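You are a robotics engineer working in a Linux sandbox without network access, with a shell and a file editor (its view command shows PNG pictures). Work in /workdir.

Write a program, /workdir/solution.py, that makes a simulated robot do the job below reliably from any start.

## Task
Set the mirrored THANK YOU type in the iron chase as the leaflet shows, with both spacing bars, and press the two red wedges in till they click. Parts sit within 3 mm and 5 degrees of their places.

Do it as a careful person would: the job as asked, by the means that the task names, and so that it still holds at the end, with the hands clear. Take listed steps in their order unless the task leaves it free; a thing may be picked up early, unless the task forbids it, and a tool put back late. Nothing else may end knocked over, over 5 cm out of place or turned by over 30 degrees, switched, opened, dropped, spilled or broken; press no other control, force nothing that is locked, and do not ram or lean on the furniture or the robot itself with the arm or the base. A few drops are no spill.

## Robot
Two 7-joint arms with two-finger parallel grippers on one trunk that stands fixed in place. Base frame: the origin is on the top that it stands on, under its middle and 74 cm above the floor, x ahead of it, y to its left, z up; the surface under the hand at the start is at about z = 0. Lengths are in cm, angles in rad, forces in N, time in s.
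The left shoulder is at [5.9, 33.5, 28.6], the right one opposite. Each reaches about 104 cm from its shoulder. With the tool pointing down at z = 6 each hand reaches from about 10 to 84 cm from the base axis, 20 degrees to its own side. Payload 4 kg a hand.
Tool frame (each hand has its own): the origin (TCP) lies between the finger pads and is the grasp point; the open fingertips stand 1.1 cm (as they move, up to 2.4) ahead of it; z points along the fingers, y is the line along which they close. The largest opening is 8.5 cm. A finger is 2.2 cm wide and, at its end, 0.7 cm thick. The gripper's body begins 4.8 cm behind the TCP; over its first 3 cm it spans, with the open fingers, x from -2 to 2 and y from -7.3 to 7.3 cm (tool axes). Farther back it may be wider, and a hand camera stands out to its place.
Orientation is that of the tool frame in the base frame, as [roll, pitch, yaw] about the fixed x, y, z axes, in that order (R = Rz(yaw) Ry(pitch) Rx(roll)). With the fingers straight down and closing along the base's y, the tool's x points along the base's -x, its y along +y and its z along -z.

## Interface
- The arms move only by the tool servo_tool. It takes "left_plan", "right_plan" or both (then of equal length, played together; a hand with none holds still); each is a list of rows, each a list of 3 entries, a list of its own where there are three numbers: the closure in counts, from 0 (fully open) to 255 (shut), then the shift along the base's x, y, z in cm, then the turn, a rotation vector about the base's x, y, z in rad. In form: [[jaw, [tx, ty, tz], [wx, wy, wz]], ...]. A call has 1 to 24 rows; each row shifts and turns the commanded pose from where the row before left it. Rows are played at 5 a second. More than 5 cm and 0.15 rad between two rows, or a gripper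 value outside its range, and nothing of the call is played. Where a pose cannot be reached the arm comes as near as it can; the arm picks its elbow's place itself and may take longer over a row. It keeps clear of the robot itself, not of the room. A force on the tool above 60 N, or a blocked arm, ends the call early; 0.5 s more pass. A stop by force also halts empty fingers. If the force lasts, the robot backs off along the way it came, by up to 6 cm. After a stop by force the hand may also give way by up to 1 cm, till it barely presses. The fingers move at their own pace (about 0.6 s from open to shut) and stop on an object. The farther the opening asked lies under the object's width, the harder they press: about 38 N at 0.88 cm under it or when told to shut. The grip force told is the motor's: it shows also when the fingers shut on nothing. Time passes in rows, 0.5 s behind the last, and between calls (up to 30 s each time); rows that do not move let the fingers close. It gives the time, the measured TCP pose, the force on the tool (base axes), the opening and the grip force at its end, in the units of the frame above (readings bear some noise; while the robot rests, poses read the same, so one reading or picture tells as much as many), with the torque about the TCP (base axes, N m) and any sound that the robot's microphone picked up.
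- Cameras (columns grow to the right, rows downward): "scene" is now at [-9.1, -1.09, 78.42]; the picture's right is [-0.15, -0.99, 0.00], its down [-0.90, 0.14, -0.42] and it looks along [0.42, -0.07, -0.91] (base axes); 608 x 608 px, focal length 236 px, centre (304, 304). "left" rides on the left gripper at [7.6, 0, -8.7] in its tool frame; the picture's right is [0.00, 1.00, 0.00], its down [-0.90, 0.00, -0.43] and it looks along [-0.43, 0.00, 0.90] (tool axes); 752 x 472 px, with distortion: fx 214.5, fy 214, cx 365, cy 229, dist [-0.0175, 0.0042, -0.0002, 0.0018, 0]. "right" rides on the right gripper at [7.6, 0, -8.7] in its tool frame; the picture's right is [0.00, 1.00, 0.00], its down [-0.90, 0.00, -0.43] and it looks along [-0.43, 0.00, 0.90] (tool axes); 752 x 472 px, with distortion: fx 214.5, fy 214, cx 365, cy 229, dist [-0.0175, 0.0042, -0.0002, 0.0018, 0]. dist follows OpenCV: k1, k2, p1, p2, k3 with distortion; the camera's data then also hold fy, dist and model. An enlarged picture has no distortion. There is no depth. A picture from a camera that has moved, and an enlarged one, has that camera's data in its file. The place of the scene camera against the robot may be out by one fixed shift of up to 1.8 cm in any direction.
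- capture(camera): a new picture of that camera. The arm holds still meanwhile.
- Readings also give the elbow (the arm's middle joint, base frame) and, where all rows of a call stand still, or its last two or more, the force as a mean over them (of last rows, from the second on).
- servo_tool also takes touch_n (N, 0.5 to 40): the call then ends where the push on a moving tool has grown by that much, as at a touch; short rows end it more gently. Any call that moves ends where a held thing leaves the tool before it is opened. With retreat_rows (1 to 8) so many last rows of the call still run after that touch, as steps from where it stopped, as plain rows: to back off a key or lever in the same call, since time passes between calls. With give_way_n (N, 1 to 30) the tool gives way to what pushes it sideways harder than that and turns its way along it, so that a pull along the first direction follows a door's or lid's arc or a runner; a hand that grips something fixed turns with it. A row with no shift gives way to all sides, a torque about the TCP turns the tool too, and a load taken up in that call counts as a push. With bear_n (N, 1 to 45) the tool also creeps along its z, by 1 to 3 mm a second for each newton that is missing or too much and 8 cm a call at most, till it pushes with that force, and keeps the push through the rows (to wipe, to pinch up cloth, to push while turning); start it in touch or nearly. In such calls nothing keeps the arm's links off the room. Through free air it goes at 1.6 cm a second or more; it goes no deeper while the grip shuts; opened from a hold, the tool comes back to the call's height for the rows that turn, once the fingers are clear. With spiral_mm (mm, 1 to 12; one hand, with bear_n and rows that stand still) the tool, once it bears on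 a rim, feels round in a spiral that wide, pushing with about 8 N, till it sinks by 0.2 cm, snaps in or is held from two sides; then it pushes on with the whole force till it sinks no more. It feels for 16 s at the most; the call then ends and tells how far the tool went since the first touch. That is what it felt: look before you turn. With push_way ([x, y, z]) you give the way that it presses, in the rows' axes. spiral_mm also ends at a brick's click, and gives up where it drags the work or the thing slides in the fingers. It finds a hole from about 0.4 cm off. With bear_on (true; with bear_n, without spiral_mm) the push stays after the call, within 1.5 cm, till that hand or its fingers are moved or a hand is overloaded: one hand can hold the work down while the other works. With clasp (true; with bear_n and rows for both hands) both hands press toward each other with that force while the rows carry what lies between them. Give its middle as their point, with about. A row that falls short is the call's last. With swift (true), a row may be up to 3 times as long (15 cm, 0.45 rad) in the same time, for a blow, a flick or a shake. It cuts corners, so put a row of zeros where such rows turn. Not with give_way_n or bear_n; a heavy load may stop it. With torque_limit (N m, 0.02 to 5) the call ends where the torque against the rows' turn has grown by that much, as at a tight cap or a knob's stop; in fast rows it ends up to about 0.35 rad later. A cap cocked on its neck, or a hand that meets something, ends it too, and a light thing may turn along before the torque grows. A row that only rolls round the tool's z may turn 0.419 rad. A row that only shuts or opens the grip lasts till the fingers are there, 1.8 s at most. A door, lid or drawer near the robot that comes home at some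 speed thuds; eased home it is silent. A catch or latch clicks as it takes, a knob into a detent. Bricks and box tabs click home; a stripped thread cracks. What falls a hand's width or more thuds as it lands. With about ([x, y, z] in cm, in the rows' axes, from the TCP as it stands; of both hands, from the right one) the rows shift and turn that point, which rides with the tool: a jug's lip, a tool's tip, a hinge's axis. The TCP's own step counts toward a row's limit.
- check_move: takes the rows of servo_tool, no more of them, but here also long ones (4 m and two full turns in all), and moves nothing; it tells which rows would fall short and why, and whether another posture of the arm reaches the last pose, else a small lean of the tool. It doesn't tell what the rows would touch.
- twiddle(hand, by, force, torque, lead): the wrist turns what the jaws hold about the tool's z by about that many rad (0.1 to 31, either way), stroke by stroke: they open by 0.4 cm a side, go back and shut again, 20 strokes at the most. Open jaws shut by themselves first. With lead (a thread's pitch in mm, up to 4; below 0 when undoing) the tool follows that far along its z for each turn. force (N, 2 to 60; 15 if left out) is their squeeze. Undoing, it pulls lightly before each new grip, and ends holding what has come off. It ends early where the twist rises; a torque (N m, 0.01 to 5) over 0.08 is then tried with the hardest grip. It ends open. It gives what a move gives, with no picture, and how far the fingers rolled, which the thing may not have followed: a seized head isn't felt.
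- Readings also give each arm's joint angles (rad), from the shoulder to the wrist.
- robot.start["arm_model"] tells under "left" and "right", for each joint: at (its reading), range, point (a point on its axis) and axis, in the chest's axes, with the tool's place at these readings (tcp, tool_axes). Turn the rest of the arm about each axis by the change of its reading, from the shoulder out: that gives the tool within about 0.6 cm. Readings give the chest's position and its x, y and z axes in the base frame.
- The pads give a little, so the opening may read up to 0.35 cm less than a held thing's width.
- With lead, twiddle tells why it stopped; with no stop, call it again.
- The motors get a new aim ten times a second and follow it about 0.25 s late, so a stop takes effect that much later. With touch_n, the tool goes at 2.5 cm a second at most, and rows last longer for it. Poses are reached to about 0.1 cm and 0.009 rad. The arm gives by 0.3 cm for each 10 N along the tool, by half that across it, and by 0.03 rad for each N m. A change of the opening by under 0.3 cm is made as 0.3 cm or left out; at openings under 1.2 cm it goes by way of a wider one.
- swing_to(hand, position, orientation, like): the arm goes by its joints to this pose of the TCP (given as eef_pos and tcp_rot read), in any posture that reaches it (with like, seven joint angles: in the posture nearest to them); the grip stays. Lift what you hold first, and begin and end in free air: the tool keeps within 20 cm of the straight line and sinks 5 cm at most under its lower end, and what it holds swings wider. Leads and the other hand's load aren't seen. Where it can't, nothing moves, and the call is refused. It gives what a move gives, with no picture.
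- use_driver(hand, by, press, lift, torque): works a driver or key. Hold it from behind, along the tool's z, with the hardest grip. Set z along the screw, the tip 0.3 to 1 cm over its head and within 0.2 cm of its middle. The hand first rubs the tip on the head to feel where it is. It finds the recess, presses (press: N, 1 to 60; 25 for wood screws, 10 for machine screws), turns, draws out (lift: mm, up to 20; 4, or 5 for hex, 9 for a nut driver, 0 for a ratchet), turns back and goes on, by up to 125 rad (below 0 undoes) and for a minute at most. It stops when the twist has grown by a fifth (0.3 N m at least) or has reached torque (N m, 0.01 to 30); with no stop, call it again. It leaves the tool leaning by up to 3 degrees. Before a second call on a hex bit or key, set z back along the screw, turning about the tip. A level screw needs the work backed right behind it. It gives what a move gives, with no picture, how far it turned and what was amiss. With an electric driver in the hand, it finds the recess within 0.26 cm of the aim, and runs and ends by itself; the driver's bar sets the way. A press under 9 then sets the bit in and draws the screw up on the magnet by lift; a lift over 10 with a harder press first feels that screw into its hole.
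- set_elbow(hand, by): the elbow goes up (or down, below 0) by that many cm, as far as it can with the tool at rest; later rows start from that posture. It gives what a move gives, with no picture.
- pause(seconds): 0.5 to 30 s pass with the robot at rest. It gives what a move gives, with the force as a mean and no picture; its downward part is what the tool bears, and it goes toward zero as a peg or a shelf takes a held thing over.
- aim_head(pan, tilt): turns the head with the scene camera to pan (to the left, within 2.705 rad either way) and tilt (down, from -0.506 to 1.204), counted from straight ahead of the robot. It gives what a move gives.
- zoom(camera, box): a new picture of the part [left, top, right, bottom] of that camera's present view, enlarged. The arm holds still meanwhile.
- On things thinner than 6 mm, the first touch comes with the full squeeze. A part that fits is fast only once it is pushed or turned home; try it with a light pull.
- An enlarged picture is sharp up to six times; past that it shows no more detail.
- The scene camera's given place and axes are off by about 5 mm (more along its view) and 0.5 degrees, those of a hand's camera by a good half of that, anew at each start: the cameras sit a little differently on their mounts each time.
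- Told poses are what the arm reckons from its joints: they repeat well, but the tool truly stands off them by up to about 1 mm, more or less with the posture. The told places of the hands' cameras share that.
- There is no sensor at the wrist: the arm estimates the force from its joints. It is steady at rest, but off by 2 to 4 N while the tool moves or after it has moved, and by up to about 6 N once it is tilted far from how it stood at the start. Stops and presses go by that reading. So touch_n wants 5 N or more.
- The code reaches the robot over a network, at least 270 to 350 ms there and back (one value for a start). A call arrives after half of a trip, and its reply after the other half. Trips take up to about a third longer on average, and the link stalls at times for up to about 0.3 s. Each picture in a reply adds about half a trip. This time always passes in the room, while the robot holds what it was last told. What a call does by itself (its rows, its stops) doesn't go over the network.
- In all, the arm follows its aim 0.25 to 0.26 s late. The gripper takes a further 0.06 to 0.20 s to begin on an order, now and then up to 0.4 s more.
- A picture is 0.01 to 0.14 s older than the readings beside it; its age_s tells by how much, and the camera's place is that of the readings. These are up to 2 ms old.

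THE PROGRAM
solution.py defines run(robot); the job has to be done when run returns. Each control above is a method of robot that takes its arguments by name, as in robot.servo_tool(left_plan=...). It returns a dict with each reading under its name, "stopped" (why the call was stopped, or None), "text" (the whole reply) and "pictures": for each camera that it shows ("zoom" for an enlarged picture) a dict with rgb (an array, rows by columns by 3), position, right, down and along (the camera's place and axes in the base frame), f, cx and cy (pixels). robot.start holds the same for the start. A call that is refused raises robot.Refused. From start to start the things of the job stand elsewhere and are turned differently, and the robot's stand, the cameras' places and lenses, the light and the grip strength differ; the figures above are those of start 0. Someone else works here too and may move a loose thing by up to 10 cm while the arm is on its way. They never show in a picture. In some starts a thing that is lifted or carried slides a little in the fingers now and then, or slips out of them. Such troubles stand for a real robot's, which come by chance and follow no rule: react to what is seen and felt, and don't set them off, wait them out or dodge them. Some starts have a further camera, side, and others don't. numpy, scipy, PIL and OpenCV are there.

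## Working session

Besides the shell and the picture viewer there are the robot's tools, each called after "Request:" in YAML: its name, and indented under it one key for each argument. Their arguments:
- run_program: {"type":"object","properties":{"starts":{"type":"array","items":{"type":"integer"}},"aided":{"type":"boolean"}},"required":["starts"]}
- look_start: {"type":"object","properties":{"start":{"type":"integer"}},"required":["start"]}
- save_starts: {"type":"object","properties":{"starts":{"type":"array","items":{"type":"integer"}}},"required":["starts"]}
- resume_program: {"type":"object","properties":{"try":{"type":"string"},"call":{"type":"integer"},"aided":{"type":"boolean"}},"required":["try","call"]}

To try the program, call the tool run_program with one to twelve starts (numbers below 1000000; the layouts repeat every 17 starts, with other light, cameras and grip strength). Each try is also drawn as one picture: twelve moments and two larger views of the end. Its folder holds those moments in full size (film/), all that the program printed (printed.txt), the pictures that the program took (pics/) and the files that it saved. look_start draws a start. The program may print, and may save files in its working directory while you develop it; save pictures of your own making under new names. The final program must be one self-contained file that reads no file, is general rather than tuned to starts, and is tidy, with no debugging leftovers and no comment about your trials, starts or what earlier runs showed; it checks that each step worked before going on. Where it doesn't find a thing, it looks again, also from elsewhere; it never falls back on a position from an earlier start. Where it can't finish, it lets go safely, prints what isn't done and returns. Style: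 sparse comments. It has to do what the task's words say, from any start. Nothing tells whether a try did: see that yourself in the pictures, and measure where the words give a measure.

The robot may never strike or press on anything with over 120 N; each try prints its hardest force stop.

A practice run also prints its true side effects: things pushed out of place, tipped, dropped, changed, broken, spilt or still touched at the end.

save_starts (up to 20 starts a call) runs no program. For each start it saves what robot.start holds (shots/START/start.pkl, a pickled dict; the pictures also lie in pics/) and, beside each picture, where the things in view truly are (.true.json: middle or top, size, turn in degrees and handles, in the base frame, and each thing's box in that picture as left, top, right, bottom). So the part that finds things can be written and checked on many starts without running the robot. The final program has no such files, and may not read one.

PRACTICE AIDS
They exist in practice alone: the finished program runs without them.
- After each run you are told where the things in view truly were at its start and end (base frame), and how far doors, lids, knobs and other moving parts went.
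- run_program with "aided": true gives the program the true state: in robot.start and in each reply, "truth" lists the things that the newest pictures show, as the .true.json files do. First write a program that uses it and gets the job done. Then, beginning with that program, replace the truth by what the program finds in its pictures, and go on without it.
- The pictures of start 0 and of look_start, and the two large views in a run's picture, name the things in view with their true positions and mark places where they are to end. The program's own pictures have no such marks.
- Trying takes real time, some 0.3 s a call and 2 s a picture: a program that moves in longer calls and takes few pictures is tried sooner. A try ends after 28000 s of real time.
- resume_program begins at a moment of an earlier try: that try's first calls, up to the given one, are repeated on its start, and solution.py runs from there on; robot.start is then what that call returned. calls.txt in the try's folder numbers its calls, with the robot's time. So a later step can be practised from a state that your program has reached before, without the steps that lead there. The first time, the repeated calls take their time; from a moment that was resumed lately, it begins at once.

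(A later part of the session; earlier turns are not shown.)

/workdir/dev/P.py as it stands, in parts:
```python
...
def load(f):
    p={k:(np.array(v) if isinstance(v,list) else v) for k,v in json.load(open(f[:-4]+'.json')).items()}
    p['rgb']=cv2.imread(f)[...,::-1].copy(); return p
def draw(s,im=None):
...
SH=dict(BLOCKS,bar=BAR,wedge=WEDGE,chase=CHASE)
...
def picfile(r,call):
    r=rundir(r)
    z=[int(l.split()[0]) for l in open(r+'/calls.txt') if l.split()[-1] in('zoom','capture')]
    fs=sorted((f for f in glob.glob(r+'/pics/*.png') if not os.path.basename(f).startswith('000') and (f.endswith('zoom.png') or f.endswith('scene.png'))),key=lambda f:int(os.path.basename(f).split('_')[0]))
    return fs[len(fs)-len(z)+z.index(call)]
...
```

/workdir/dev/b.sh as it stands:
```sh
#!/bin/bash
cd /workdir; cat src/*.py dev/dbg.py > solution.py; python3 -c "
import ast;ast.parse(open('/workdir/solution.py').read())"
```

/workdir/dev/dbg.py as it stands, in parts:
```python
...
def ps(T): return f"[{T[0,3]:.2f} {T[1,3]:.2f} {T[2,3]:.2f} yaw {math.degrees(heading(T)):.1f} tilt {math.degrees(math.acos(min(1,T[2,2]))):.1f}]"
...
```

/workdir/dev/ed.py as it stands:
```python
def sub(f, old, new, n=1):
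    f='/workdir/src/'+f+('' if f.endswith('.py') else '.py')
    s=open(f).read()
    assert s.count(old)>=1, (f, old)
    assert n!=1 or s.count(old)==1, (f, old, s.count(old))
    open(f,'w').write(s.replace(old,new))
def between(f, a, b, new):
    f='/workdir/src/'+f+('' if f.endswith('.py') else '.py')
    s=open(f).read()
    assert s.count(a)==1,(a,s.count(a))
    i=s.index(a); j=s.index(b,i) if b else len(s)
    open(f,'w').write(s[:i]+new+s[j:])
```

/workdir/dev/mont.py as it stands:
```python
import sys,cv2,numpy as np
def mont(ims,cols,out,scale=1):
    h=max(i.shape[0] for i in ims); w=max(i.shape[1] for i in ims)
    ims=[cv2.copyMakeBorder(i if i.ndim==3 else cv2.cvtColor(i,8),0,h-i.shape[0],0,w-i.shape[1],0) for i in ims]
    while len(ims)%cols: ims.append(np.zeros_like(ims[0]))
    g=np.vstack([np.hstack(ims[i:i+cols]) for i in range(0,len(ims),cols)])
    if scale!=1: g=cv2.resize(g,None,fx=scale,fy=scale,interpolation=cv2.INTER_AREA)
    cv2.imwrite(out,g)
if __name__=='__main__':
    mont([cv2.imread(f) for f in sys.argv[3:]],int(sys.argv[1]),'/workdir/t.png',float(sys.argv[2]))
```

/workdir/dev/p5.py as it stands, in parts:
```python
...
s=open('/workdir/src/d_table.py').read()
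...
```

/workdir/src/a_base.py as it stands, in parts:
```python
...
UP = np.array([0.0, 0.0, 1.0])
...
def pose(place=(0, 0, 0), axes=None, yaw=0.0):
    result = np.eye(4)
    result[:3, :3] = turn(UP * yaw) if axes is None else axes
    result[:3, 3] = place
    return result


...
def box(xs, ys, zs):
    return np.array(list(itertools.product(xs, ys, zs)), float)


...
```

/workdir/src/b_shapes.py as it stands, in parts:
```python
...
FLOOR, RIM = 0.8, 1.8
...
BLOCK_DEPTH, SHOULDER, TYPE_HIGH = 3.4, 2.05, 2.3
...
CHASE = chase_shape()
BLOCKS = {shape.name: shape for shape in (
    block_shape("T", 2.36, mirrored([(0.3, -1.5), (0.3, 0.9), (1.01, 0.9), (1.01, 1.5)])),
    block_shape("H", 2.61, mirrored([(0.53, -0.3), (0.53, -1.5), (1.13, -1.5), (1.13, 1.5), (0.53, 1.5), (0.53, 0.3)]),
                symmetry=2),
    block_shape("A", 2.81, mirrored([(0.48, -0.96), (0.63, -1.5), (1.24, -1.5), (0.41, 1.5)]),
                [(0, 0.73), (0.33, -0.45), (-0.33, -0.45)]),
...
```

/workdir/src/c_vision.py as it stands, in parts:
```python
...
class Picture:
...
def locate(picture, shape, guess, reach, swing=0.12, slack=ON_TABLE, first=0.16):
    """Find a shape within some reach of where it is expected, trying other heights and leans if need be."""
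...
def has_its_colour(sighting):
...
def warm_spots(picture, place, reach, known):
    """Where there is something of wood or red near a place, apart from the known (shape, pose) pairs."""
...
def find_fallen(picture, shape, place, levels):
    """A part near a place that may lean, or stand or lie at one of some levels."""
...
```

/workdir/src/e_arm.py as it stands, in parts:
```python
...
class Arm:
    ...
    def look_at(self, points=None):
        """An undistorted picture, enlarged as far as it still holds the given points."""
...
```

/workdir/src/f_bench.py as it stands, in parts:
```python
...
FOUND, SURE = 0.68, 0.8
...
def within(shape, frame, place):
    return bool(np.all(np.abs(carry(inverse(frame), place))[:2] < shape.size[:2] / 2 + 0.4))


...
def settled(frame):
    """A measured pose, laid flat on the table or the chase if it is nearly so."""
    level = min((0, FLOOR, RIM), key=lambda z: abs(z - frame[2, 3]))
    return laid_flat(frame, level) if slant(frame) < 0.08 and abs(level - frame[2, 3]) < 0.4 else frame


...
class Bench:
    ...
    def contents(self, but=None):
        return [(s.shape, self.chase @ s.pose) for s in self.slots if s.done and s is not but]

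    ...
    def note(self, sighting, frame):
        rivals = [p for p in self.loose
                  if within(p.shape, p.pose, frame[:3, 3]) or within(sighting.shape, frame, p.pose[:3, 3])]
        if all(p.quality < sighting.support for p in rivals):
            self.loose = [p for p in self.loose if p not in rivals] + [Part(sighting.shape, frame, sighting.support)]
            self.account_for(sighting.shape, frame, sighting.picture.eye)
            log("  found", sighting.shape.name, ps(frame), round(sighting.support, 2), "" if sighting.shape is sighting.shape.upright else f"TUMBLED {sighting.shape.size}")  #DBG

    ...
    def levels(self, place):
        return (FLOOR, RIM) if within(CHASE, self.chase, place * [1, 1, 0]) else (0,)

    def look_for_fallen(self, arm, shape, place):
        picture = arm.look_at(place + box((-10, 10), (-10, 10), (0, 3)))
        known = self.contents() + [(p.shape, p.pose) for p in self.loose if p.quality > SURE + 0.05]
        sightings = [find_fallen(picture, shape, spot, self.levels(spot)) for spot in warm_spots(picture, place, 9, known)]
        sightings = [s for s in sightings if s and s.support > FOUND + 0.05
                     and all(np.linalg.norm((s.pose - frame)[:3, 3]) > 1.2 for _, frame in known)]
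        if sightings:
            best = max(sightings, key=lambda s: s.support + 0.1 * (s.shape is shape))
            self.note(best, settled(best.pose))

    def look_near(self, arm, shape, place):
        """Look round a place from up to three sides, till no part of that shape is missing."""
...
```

```bash
cd /workdir; for f in runs/012_start4 runs/015_start8 runs/017_start10 runs/017_start7 runs/018_start43; do echo "== $f"; grep -B5 -A9 -E "stop:.*left the tool" $f/log.txt | grep -v -E "miss|elbow" | cut -c1-170; done | head -120
```

```text
== runs/012_start4
 224 360.7~     id [ 15.54 -11.33] [('heart', 0.78), ('star', 0.6), ('Y', 0.49), ('wedge', 0.58), ('bar', 0.3)] [('heart', 0.85, 0.19), ('star', 0.38, 0.19), ('Y', 0.36, 
 224 360.7~   close heart [15.20 -11.52 0.00 yaw 70.3 tilt 0.0] 0.85
 227 366.2~   width 3.4 3.4 dz -0.06
 228 366.2~    go left [32.55  0.35  7.71] cost 0.0 top 7.7
 229 368.4     stop: stopped in row 6 (left hand): the held thing left the tool; the commanded pose is now the measured one [-0.6, -0.1, -0.2]
 229 368.4  TROUBLE stopped in row 6 (left hand): the held thing left the tool; the commanded pose is now the measured one
 232 370.7~    go left [16.33 -6.11 20.  ] cost 0.0 top 20.0
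 235 373.2~     id [ 16.09 -11.09] [('heart', 0.53), ('Y', 0.33), ('star', 0.32), ('wedge', 0.42), ('bar', 0.25)] [('heart', 0.72, 0.08), ('Y', 0.29, 0.03), ('star', 0.32
 235 373.2    found heart [16.18 -10.86 0.00 yaw 83.8 tilt 0.0] 0.72
 235 373.2  PLAN heart ('left', 0, 0.0) cost 5.2 [16.18 -10.86 0.00 yaw 83.8 tilt 0.0] 
 236 373.2~    go left [ 16.18 -10.86   8.27] cost 0.0 top 20.0
== runs/015_start8
 293 456.6~     id [31.23 69.1 ] [('heart', 0.79), ('star', 0.59), ('A', 0.5), ('wedge', 0.56), ('bar', 0.29)] [('heart', 0.87, 0.06), ('star', 0.39, 0.07), ('A', 0.33, 0
 293 456.6~   close heart [31.70 69.20 0.00 yaw 97.7 tilt 0.0] 0.87
 296 462.4~   width 3.4 3.4 dz 0.02
 297 462.4~    go left [28.59 42.88  7.79] cost 0.0 top 7.8
 298 465.7     stop: stopped in row 10 (left hand): the held thing left the tool; the commanded pose is now the measured one [-0.7, -0.3, 0.9]
 298 465.7  TROUBLE stopped in row 10 (left hand): the held thing left the tool; the commanded pose is now the measured one
 301 468.4~    go left [28.52 60.66 16.  ] cost 0.0 top 16.0
 304 470.9~     id [30.62 64.57] [('heart', 0.81), ('star', 0.61), ('Y', 0.5), ('wedge', 0.62), ('bar', 0.25)] [('heart', 0.75, 0.08), ('star', 0.44, 0.07), ('Y', 0.44, 0
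 304 470.9    found heart [31.10 64.77 0.00 yaw 67.4 tilt 0.0] 0.75
 304 470.9  PLAN heart ('left', 0, 0.0) cost 3.9 [31.10 64.77 0.00 yaw 67.4 tilt 0.0] 
 305 470.9~    go left [31.1  64.77  8.27] cost 0.0 top 16.0
--
 333 516.9~     id [20.32 19.32] [('U', 0.69), ('O', 0.59), ('heart', 0.53), ('wedge', 0.54), ('bar', 0.27)] [('U', 0.99, 0.02), ('O', 0.63, 0.01), ('heart', 0.53, 0.01),
 333 516.9~   close U [20.19 19.62 0.00 yaw 129.7 tilt 0.0] 0.99
 336 522.7~   width 3.4 3.4 dz 0.07
 337 522.7~    go left [28.43 40.72  8.06] cost 0.0 top 8.1
 338 525.7     stop: stopped in row 9 (left hand): the held thing left the tool; the commanded pose is now the measured one [-1.2, 1.3, 0.0]
 338 525.7  TROUBLE stopped in row 9 (left hand): the held thing left the tool; the commanded pose is now the measured one
 342 528.1~     id [22.98 22.74] [('U', 0.73), ('O', 0.59), ('K', 0.57), ('wedge', 0.6), ('bar', 0.26)] [('U', 0.92, 0.04), ('O', 0.3, 0.02), ('K', 0.55, 0.04), ('wedge',
 342 528.1    found U [23.27 22.16 0.00 yaw 136.5 tilt 0.0] 0.92
 342 528.1  PLAN U ('left', 0, -0.15) cost 0.9 [23.27 22.16 0.00 yaw 136.5 tilt 0.0] 
 343 528.1~    go left [23.4  22.03  8.41] cost 0.0 top 11.4
 345 532.8~     id [23.27 22.16] [('U', 0.69), ('O', 0.6), ('H', 0.53), ('wedge', 0.57), ('bar', 0.26)] [('U', 1.0, 0.01), ('O', 0.68, 0.01), ('H', 0.64, 0.01), ('wedge',
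== runs/017_start10
 126 200.2~     id [ 3.75 16.03] [('N', 0.62), ('H', 0.56), ('Y', 0.5), ('wedge', 0.45), ('bar', 0.28)] [('N', 0.97, 0.03), ('H', 0.62, 0.01), ('Y', 0.59, 0.03), ('wedge'
 126 200.2~   close N [4.29 15.69 0.00 yaw 110.5 tilt 0.0] 0.97
 129 206.3~   width 3.4 3.4 dz 0.06
 130 206.3~    go right [38.66  2.47  7.53] cost 0.0 top 7.5
 131 209.4     stop: stopped in row 10 (right hand): the held thing left the tool; the commanded pose is now the measured one [-0.1, 0.6, -0.5]
 131 209.4  TROUBLE stopped in row 10 (right hand): the held thing left the tool; the commanded pose is now the measured one
 134 211.8~    go right [12.8  8.2 16. ] cost 0.0 top 16.0
 137 214.2~     id [10.65 13.61] [('N', 0.75), ('H', 0.68), ('O', 0.57), ('wedge', 0.5), ('bar', 0.25)] [('N', 0.92, 0.06), ('H', 0.76, 0.03), ('O', 0.51, 0.04), ('wedge'
 137 214.2    found N [10.05 13.41 0.00 yaw -89.2 tilt 0.0] 0.92
 138 214.2~     id [ 3.96 -0.26] [('Y', 0.21), ('U', 0.2), ('T', 0.19), ('wedge', 0.22), ('bar', 0.23)] []
 138 214.2  PLAN N ('right', 0, 0.15) cost 1.4 [10.05 13.41 0.00 yaw 90.8 tilt 0.0] 
--
 328 520.2~     id [23.2  -3.26] [('O', 0.71), ('U', 0.6), ('heart', 0.55), ('wedge', 0.44), ('bar', 0.26)] [('O', 0.96, 0.07), ('U', 0.5, 0.07), ('heart', 0.47, 0.09), (
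 328 520.2~   close O [23.33 -3.70 0.00 yaw -123.3 tilt 0.0] 0.96
 331 526.0~   width 3.4 3.4 dz -0.0
 332 526.0~    go left [40.13 -2.98  7.77] cost 0.0 top 7.8
 333 528.6     stop: stopped in row 7 (left hand): the held thing left the tool; the commanded pose is now the measured one [0.1, -1.5, 1.2]
 333 528.6  TROUBLE stopped in row 7 (left hand): the held thing left the tool; the commanded pose is now the measured one
 336 531.0~    go left [26.28 -0.08 16.  ] cost 0.0 top 16.0
 340 535.9~     id [25.71 -3.65] [('O', 0.73), ('U', 0.6), ('heart', 0.55), ('wedge', 0.51), ('bar', 0.23)] [('O', 0.95, 0.01), ('U', 0.53, 0.01), ('heart', 0.47, 0.0), (
 340 535.9    found O [26.55 -3.74 0.00 yaw 79.2 tilt 0.0] 0.95
 340 535.9  PLAN O ('right', 0, 0.0) cost 1.4 [26.55 -3.74 0.00 yaw 79.2 tilt 0.0] 
== runs/017_start7
 326 516.8~     id [35. 30.] [('Y', 0.79), ('heart', 0.61), ('star', 0.6), ('wedge', 0.56), ('bar', 0.3)] [('Y', 1.0, 0.01), ('heart', 0.67, 0.01), ('star', 0.59, 0.01), 
 326 516.8~   close Y [34.92 29.99 0.00 yaw -179.8 tilt 0.0] 1.0
 329 522.5~   width 3.4 3.4 dz 0.04
 330 522.5~    go left [32.29 47.95  7.81] cost 0.0 top 7.8
 331 524.4     stop: stopped in row 5 (left hand): the held thing left the tool; the commanded pose is now the measured one [-0.9, -0.2, -2.3]
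 331 524.4  TROUBLE stopped in row 5 (left hand): the held thing left the tool; the commanded pose is now the measured one
 334 526.7~    go left [34.89 30.   16.  ] cost 0.0 top 16.0
 337 529.1~     id [34.37 30.44] [('Y', 0.68), ('heart', 0.53), ('star', 0.48), ('wedge', 0.47), ('bar', 0.28)] [('Y', 0.99, -0.02), ('heart', 0.56, -0.02), ('star', 0.5,
 337 529.1    found Y [34.87 30.18 0.00 yaw -176.6 tilt 0.0] 0.99
 337 529.1~     id [33.42 22.8 ] [('heart', 0.35), ('star', 0.31), ('Y', 0.29), ('wedge', 0.45), ('bar', 0.26)] [('heart', 0.15, 0.61), ('star', 0.13, 0.6), ('wedge', 0.1
 338 529.1~     id [33.42 15.64] [('heart', 0.41), ('star', 0.38), ('Y', 0.34), ('wedge', 0.51), ('bar', 0.49)] [('heart', 0.18, 0.61), ('star', 0.23, 0.62), ('Y', 0.17, 
== runs/018_start43
 418 624.5~   width 2.99 3.0 dz 0.05
 419 624.5~    go left [21.5  53.5   7.32] cost 0.0 top 7.3
 421 628.3~   in hand [ 0.   -0.07 -0.  ] 1.0 free [ 0.   -0.01 -0.04] [-0. -0.  0.] 1.0
 422 631.2     stop: stopped in row 7 (left hand): the held thing left the tool; the commanded pose is now the measured one [-1.2, 1.1, 2.5]
 422 631.2  TROUBLE something stands in the way
 425 634.3~    go left [24.73 51.21 16.  ] cost 0.0 top 16.0
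```

```bash
cd /workdir/dev; python3 - <<'E'
from ed import *
sub('f_bench.py', '''        sightings = [s for s in sightings if s and s.support > FOUND + 0.05
''', '''        if within(CHASE, self.chase, place):
            sightings.append(locate(picture, shape, pose(place + UP * (FLOOR + TYPE_HIGH)), 7.0, math.pi))
        sightings = [s for s in sightings if s and s.support > FOUND + 0.05
''')
E
sed -n '/^ 422/,/^ 444/p' ../runs/024_start45/log.txt | grep -v miss | cut -c1-200; grep -n zoom ../runs/024_start45/calls.txt | tail -8
```

```text
 422 660.6~   width 3.39 3.4 dz -0.04
 422 660.6  TROUBLE forced in T [37.42 63.75 3.40 yaw -126.4 tilt 0.0]
 423 660.6~    go left [37.38 63.7   9.97] cost 0.0 top 10.0
 427 669.3  TROUBLE let fall
 430 672.2~    go left [34.52 60.9  16.  ] cost 0.0 top 16.0
 433 674.6~     fallen [35.88 54.7 ] [([2.36, 2.05, 3.4], 0.47), ([2.36, 2.05, 3.4], 0.36), ([3.4, 2.05, 2.36], 0.34)]
 433 674.6~     fallen [35.38 68.7 ] [([2.36, 2.05, 3.4], 0.73), ([3.4, 2.36, 2.3], 0.66), ([3.4, 2.05, 2.36], 0.56)]
 434 674.6~    go left [37.39 59.7  16.  ] cost 0.0 top 16.0
 437 680.7~     fallen [33.63 55.95] [([2.36, 2.05, 3.4], 0.37), ([3.4, 2.36, 2.3], 0.31), ([3.4, 2.05, 2.36], 0.3)]
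 438 680.7~    go left [33.38 63.8  16.  ] cost 0.0 top 16.0
 441 689.8~    elbow -5.2 by -1.8 [26.11, 39.1, 65.11] [-0.26  0.51  0.84  1.87 -0.46  0.96  1.33]
 443 689.8~     fallen [35.13 54.7 ] [([2.36, 2.05, 3.4], 0.44), ([3.4, 2.05, 2.36], 0.31), ([2.36, 2.05, 3.4], 0.18)]
 443 689.8~     fallen [40.13 68.95] [([2.36, 2.05, 3.4], 0.6), ('[37.18 67.46 0.57 yaw 88.9 tilt 16.4]', 0.55), ('[37.86 67.32 1.78 yaw 86.5 tilt 2.3]', 0.55)]
 443 689.8  TROUBLE GAVE UP T lost T
 444 689.8~    go left [31.48 65.12 42.  ] cost 0.0 top 42.0
416:416 651.8 s zoom
419:419 655.4 s zoom
432:432 674.9 s zoom
433:433 675.5 s zoom
436:436 681.1 s zoom
437:437 681.6 s zoom
442:442 690.2 s zoom
443:443 690.7 s zoom
```

```bash
cd /workdir/dev; python3 - <<'E'
from P import *
ims=[]
for c in (433,437,443):
    p=Picture(load(picfile('024_start45',c)))
    t=time.time()
    s=locate(p,BLOCKS['T'],pose(np.array([37.4,63.7,0])+[1.5,-2,FLOOR+TYPE_HIGH]),7.0,math.pi)
    print(c,ps(s.pose),s.support,time.time()-t)
    for n in ('heart','U','O','Y','star','bar','wedge'):
        s2=locate(p,SH[n],pose(np.array([37.4,63.7,0])+[1.5,-2,FLOOR+TYPE_HIGH]),7.0,math.pi); print('   ',n,round(s2.support,2))
    ims.append(draw(s))
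mont(ims,3,'/workdir/t.png',0.8)
E
```

```text
433 [37.49 63.43 3.10 yaw -125.8 tilt 0.0] 0.9064748287200928 0.3916654586791992
    heart 0.23
    U 0.45
    O 0.38
    Y 0.24
    star 0.13
    bar 0.46
    wedge 0.99
437 [37.64 63.60 3.10 yaw -126.2 tilt 0.0] 0.8320610523223877 0.23678994178771973
    heart 0.28
    U 0.41
    O 0.27
    Y 0.24
    star 0.32
    bar 0.42
    wedge 0.72
443 [37.28 63.44 3.10 yaw -125.9 tilt 0.0] 0.7099236845970154 0.30423665046691895
    heart 0.24
    U 0.26
    O 0.21
    Y 0.4
    star 0.28
    bar 0.74
    wedge 0.57
```

View /workdir/t.png

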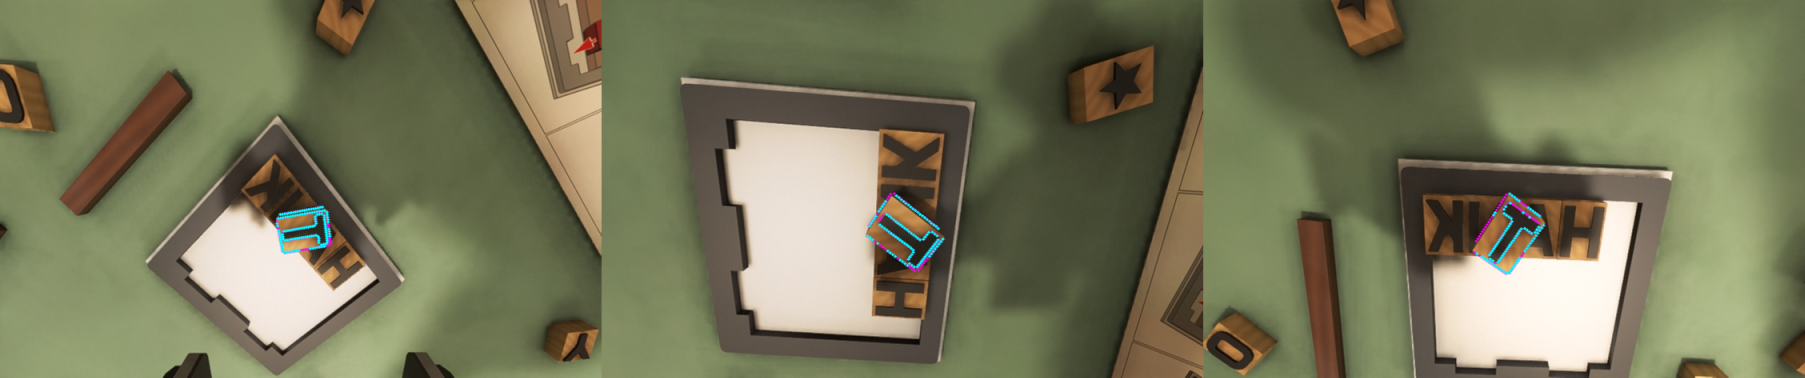

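```bash
cd /workdir/dev; python3 - <<'E'
from ed import *
between('f_bench.py', '    def look_for_fallen(', '    def look_near(', '''    def look_for_fallen(self, arm, shape, place):
        picture = arm.look_at(place + box((-10, 10), (-10, 10), (0, 3)))
        known = self.contents() + [(p.shape, p.pose) for p in self.loose if p.quality > SURE + 0.05]
        spots = warm_spots(picture, place, 9, known)
        sightings = [find_fallen(picture, shape, spot, self.levels(spot)) for spot in spots]
        if within(CHASE, self.chase, place):
            on_type = locate(picture, shape, pose(place + UP * (FLOOR + TYPE_HIGH)), 7.0, math.pi)
            if on_type.support > SURE and has_its_colour(on_type):
                sightings.append(on_type)
        sightings = [s for s in sightings if s and s.support > FOUND + 0.05
                     and all(np.linalg.norm((s.pose - frame)[:3, 3]) > 1.2 for _, frame in known)]
        if sightings:
            best = max(sightings, key=lambda s: s.support + 0.1 * (s.shape is shape))
            self.note(best, settled(best.pose))

''')
E
cd ..; dev/b.sh
```

```text
(no output)
```

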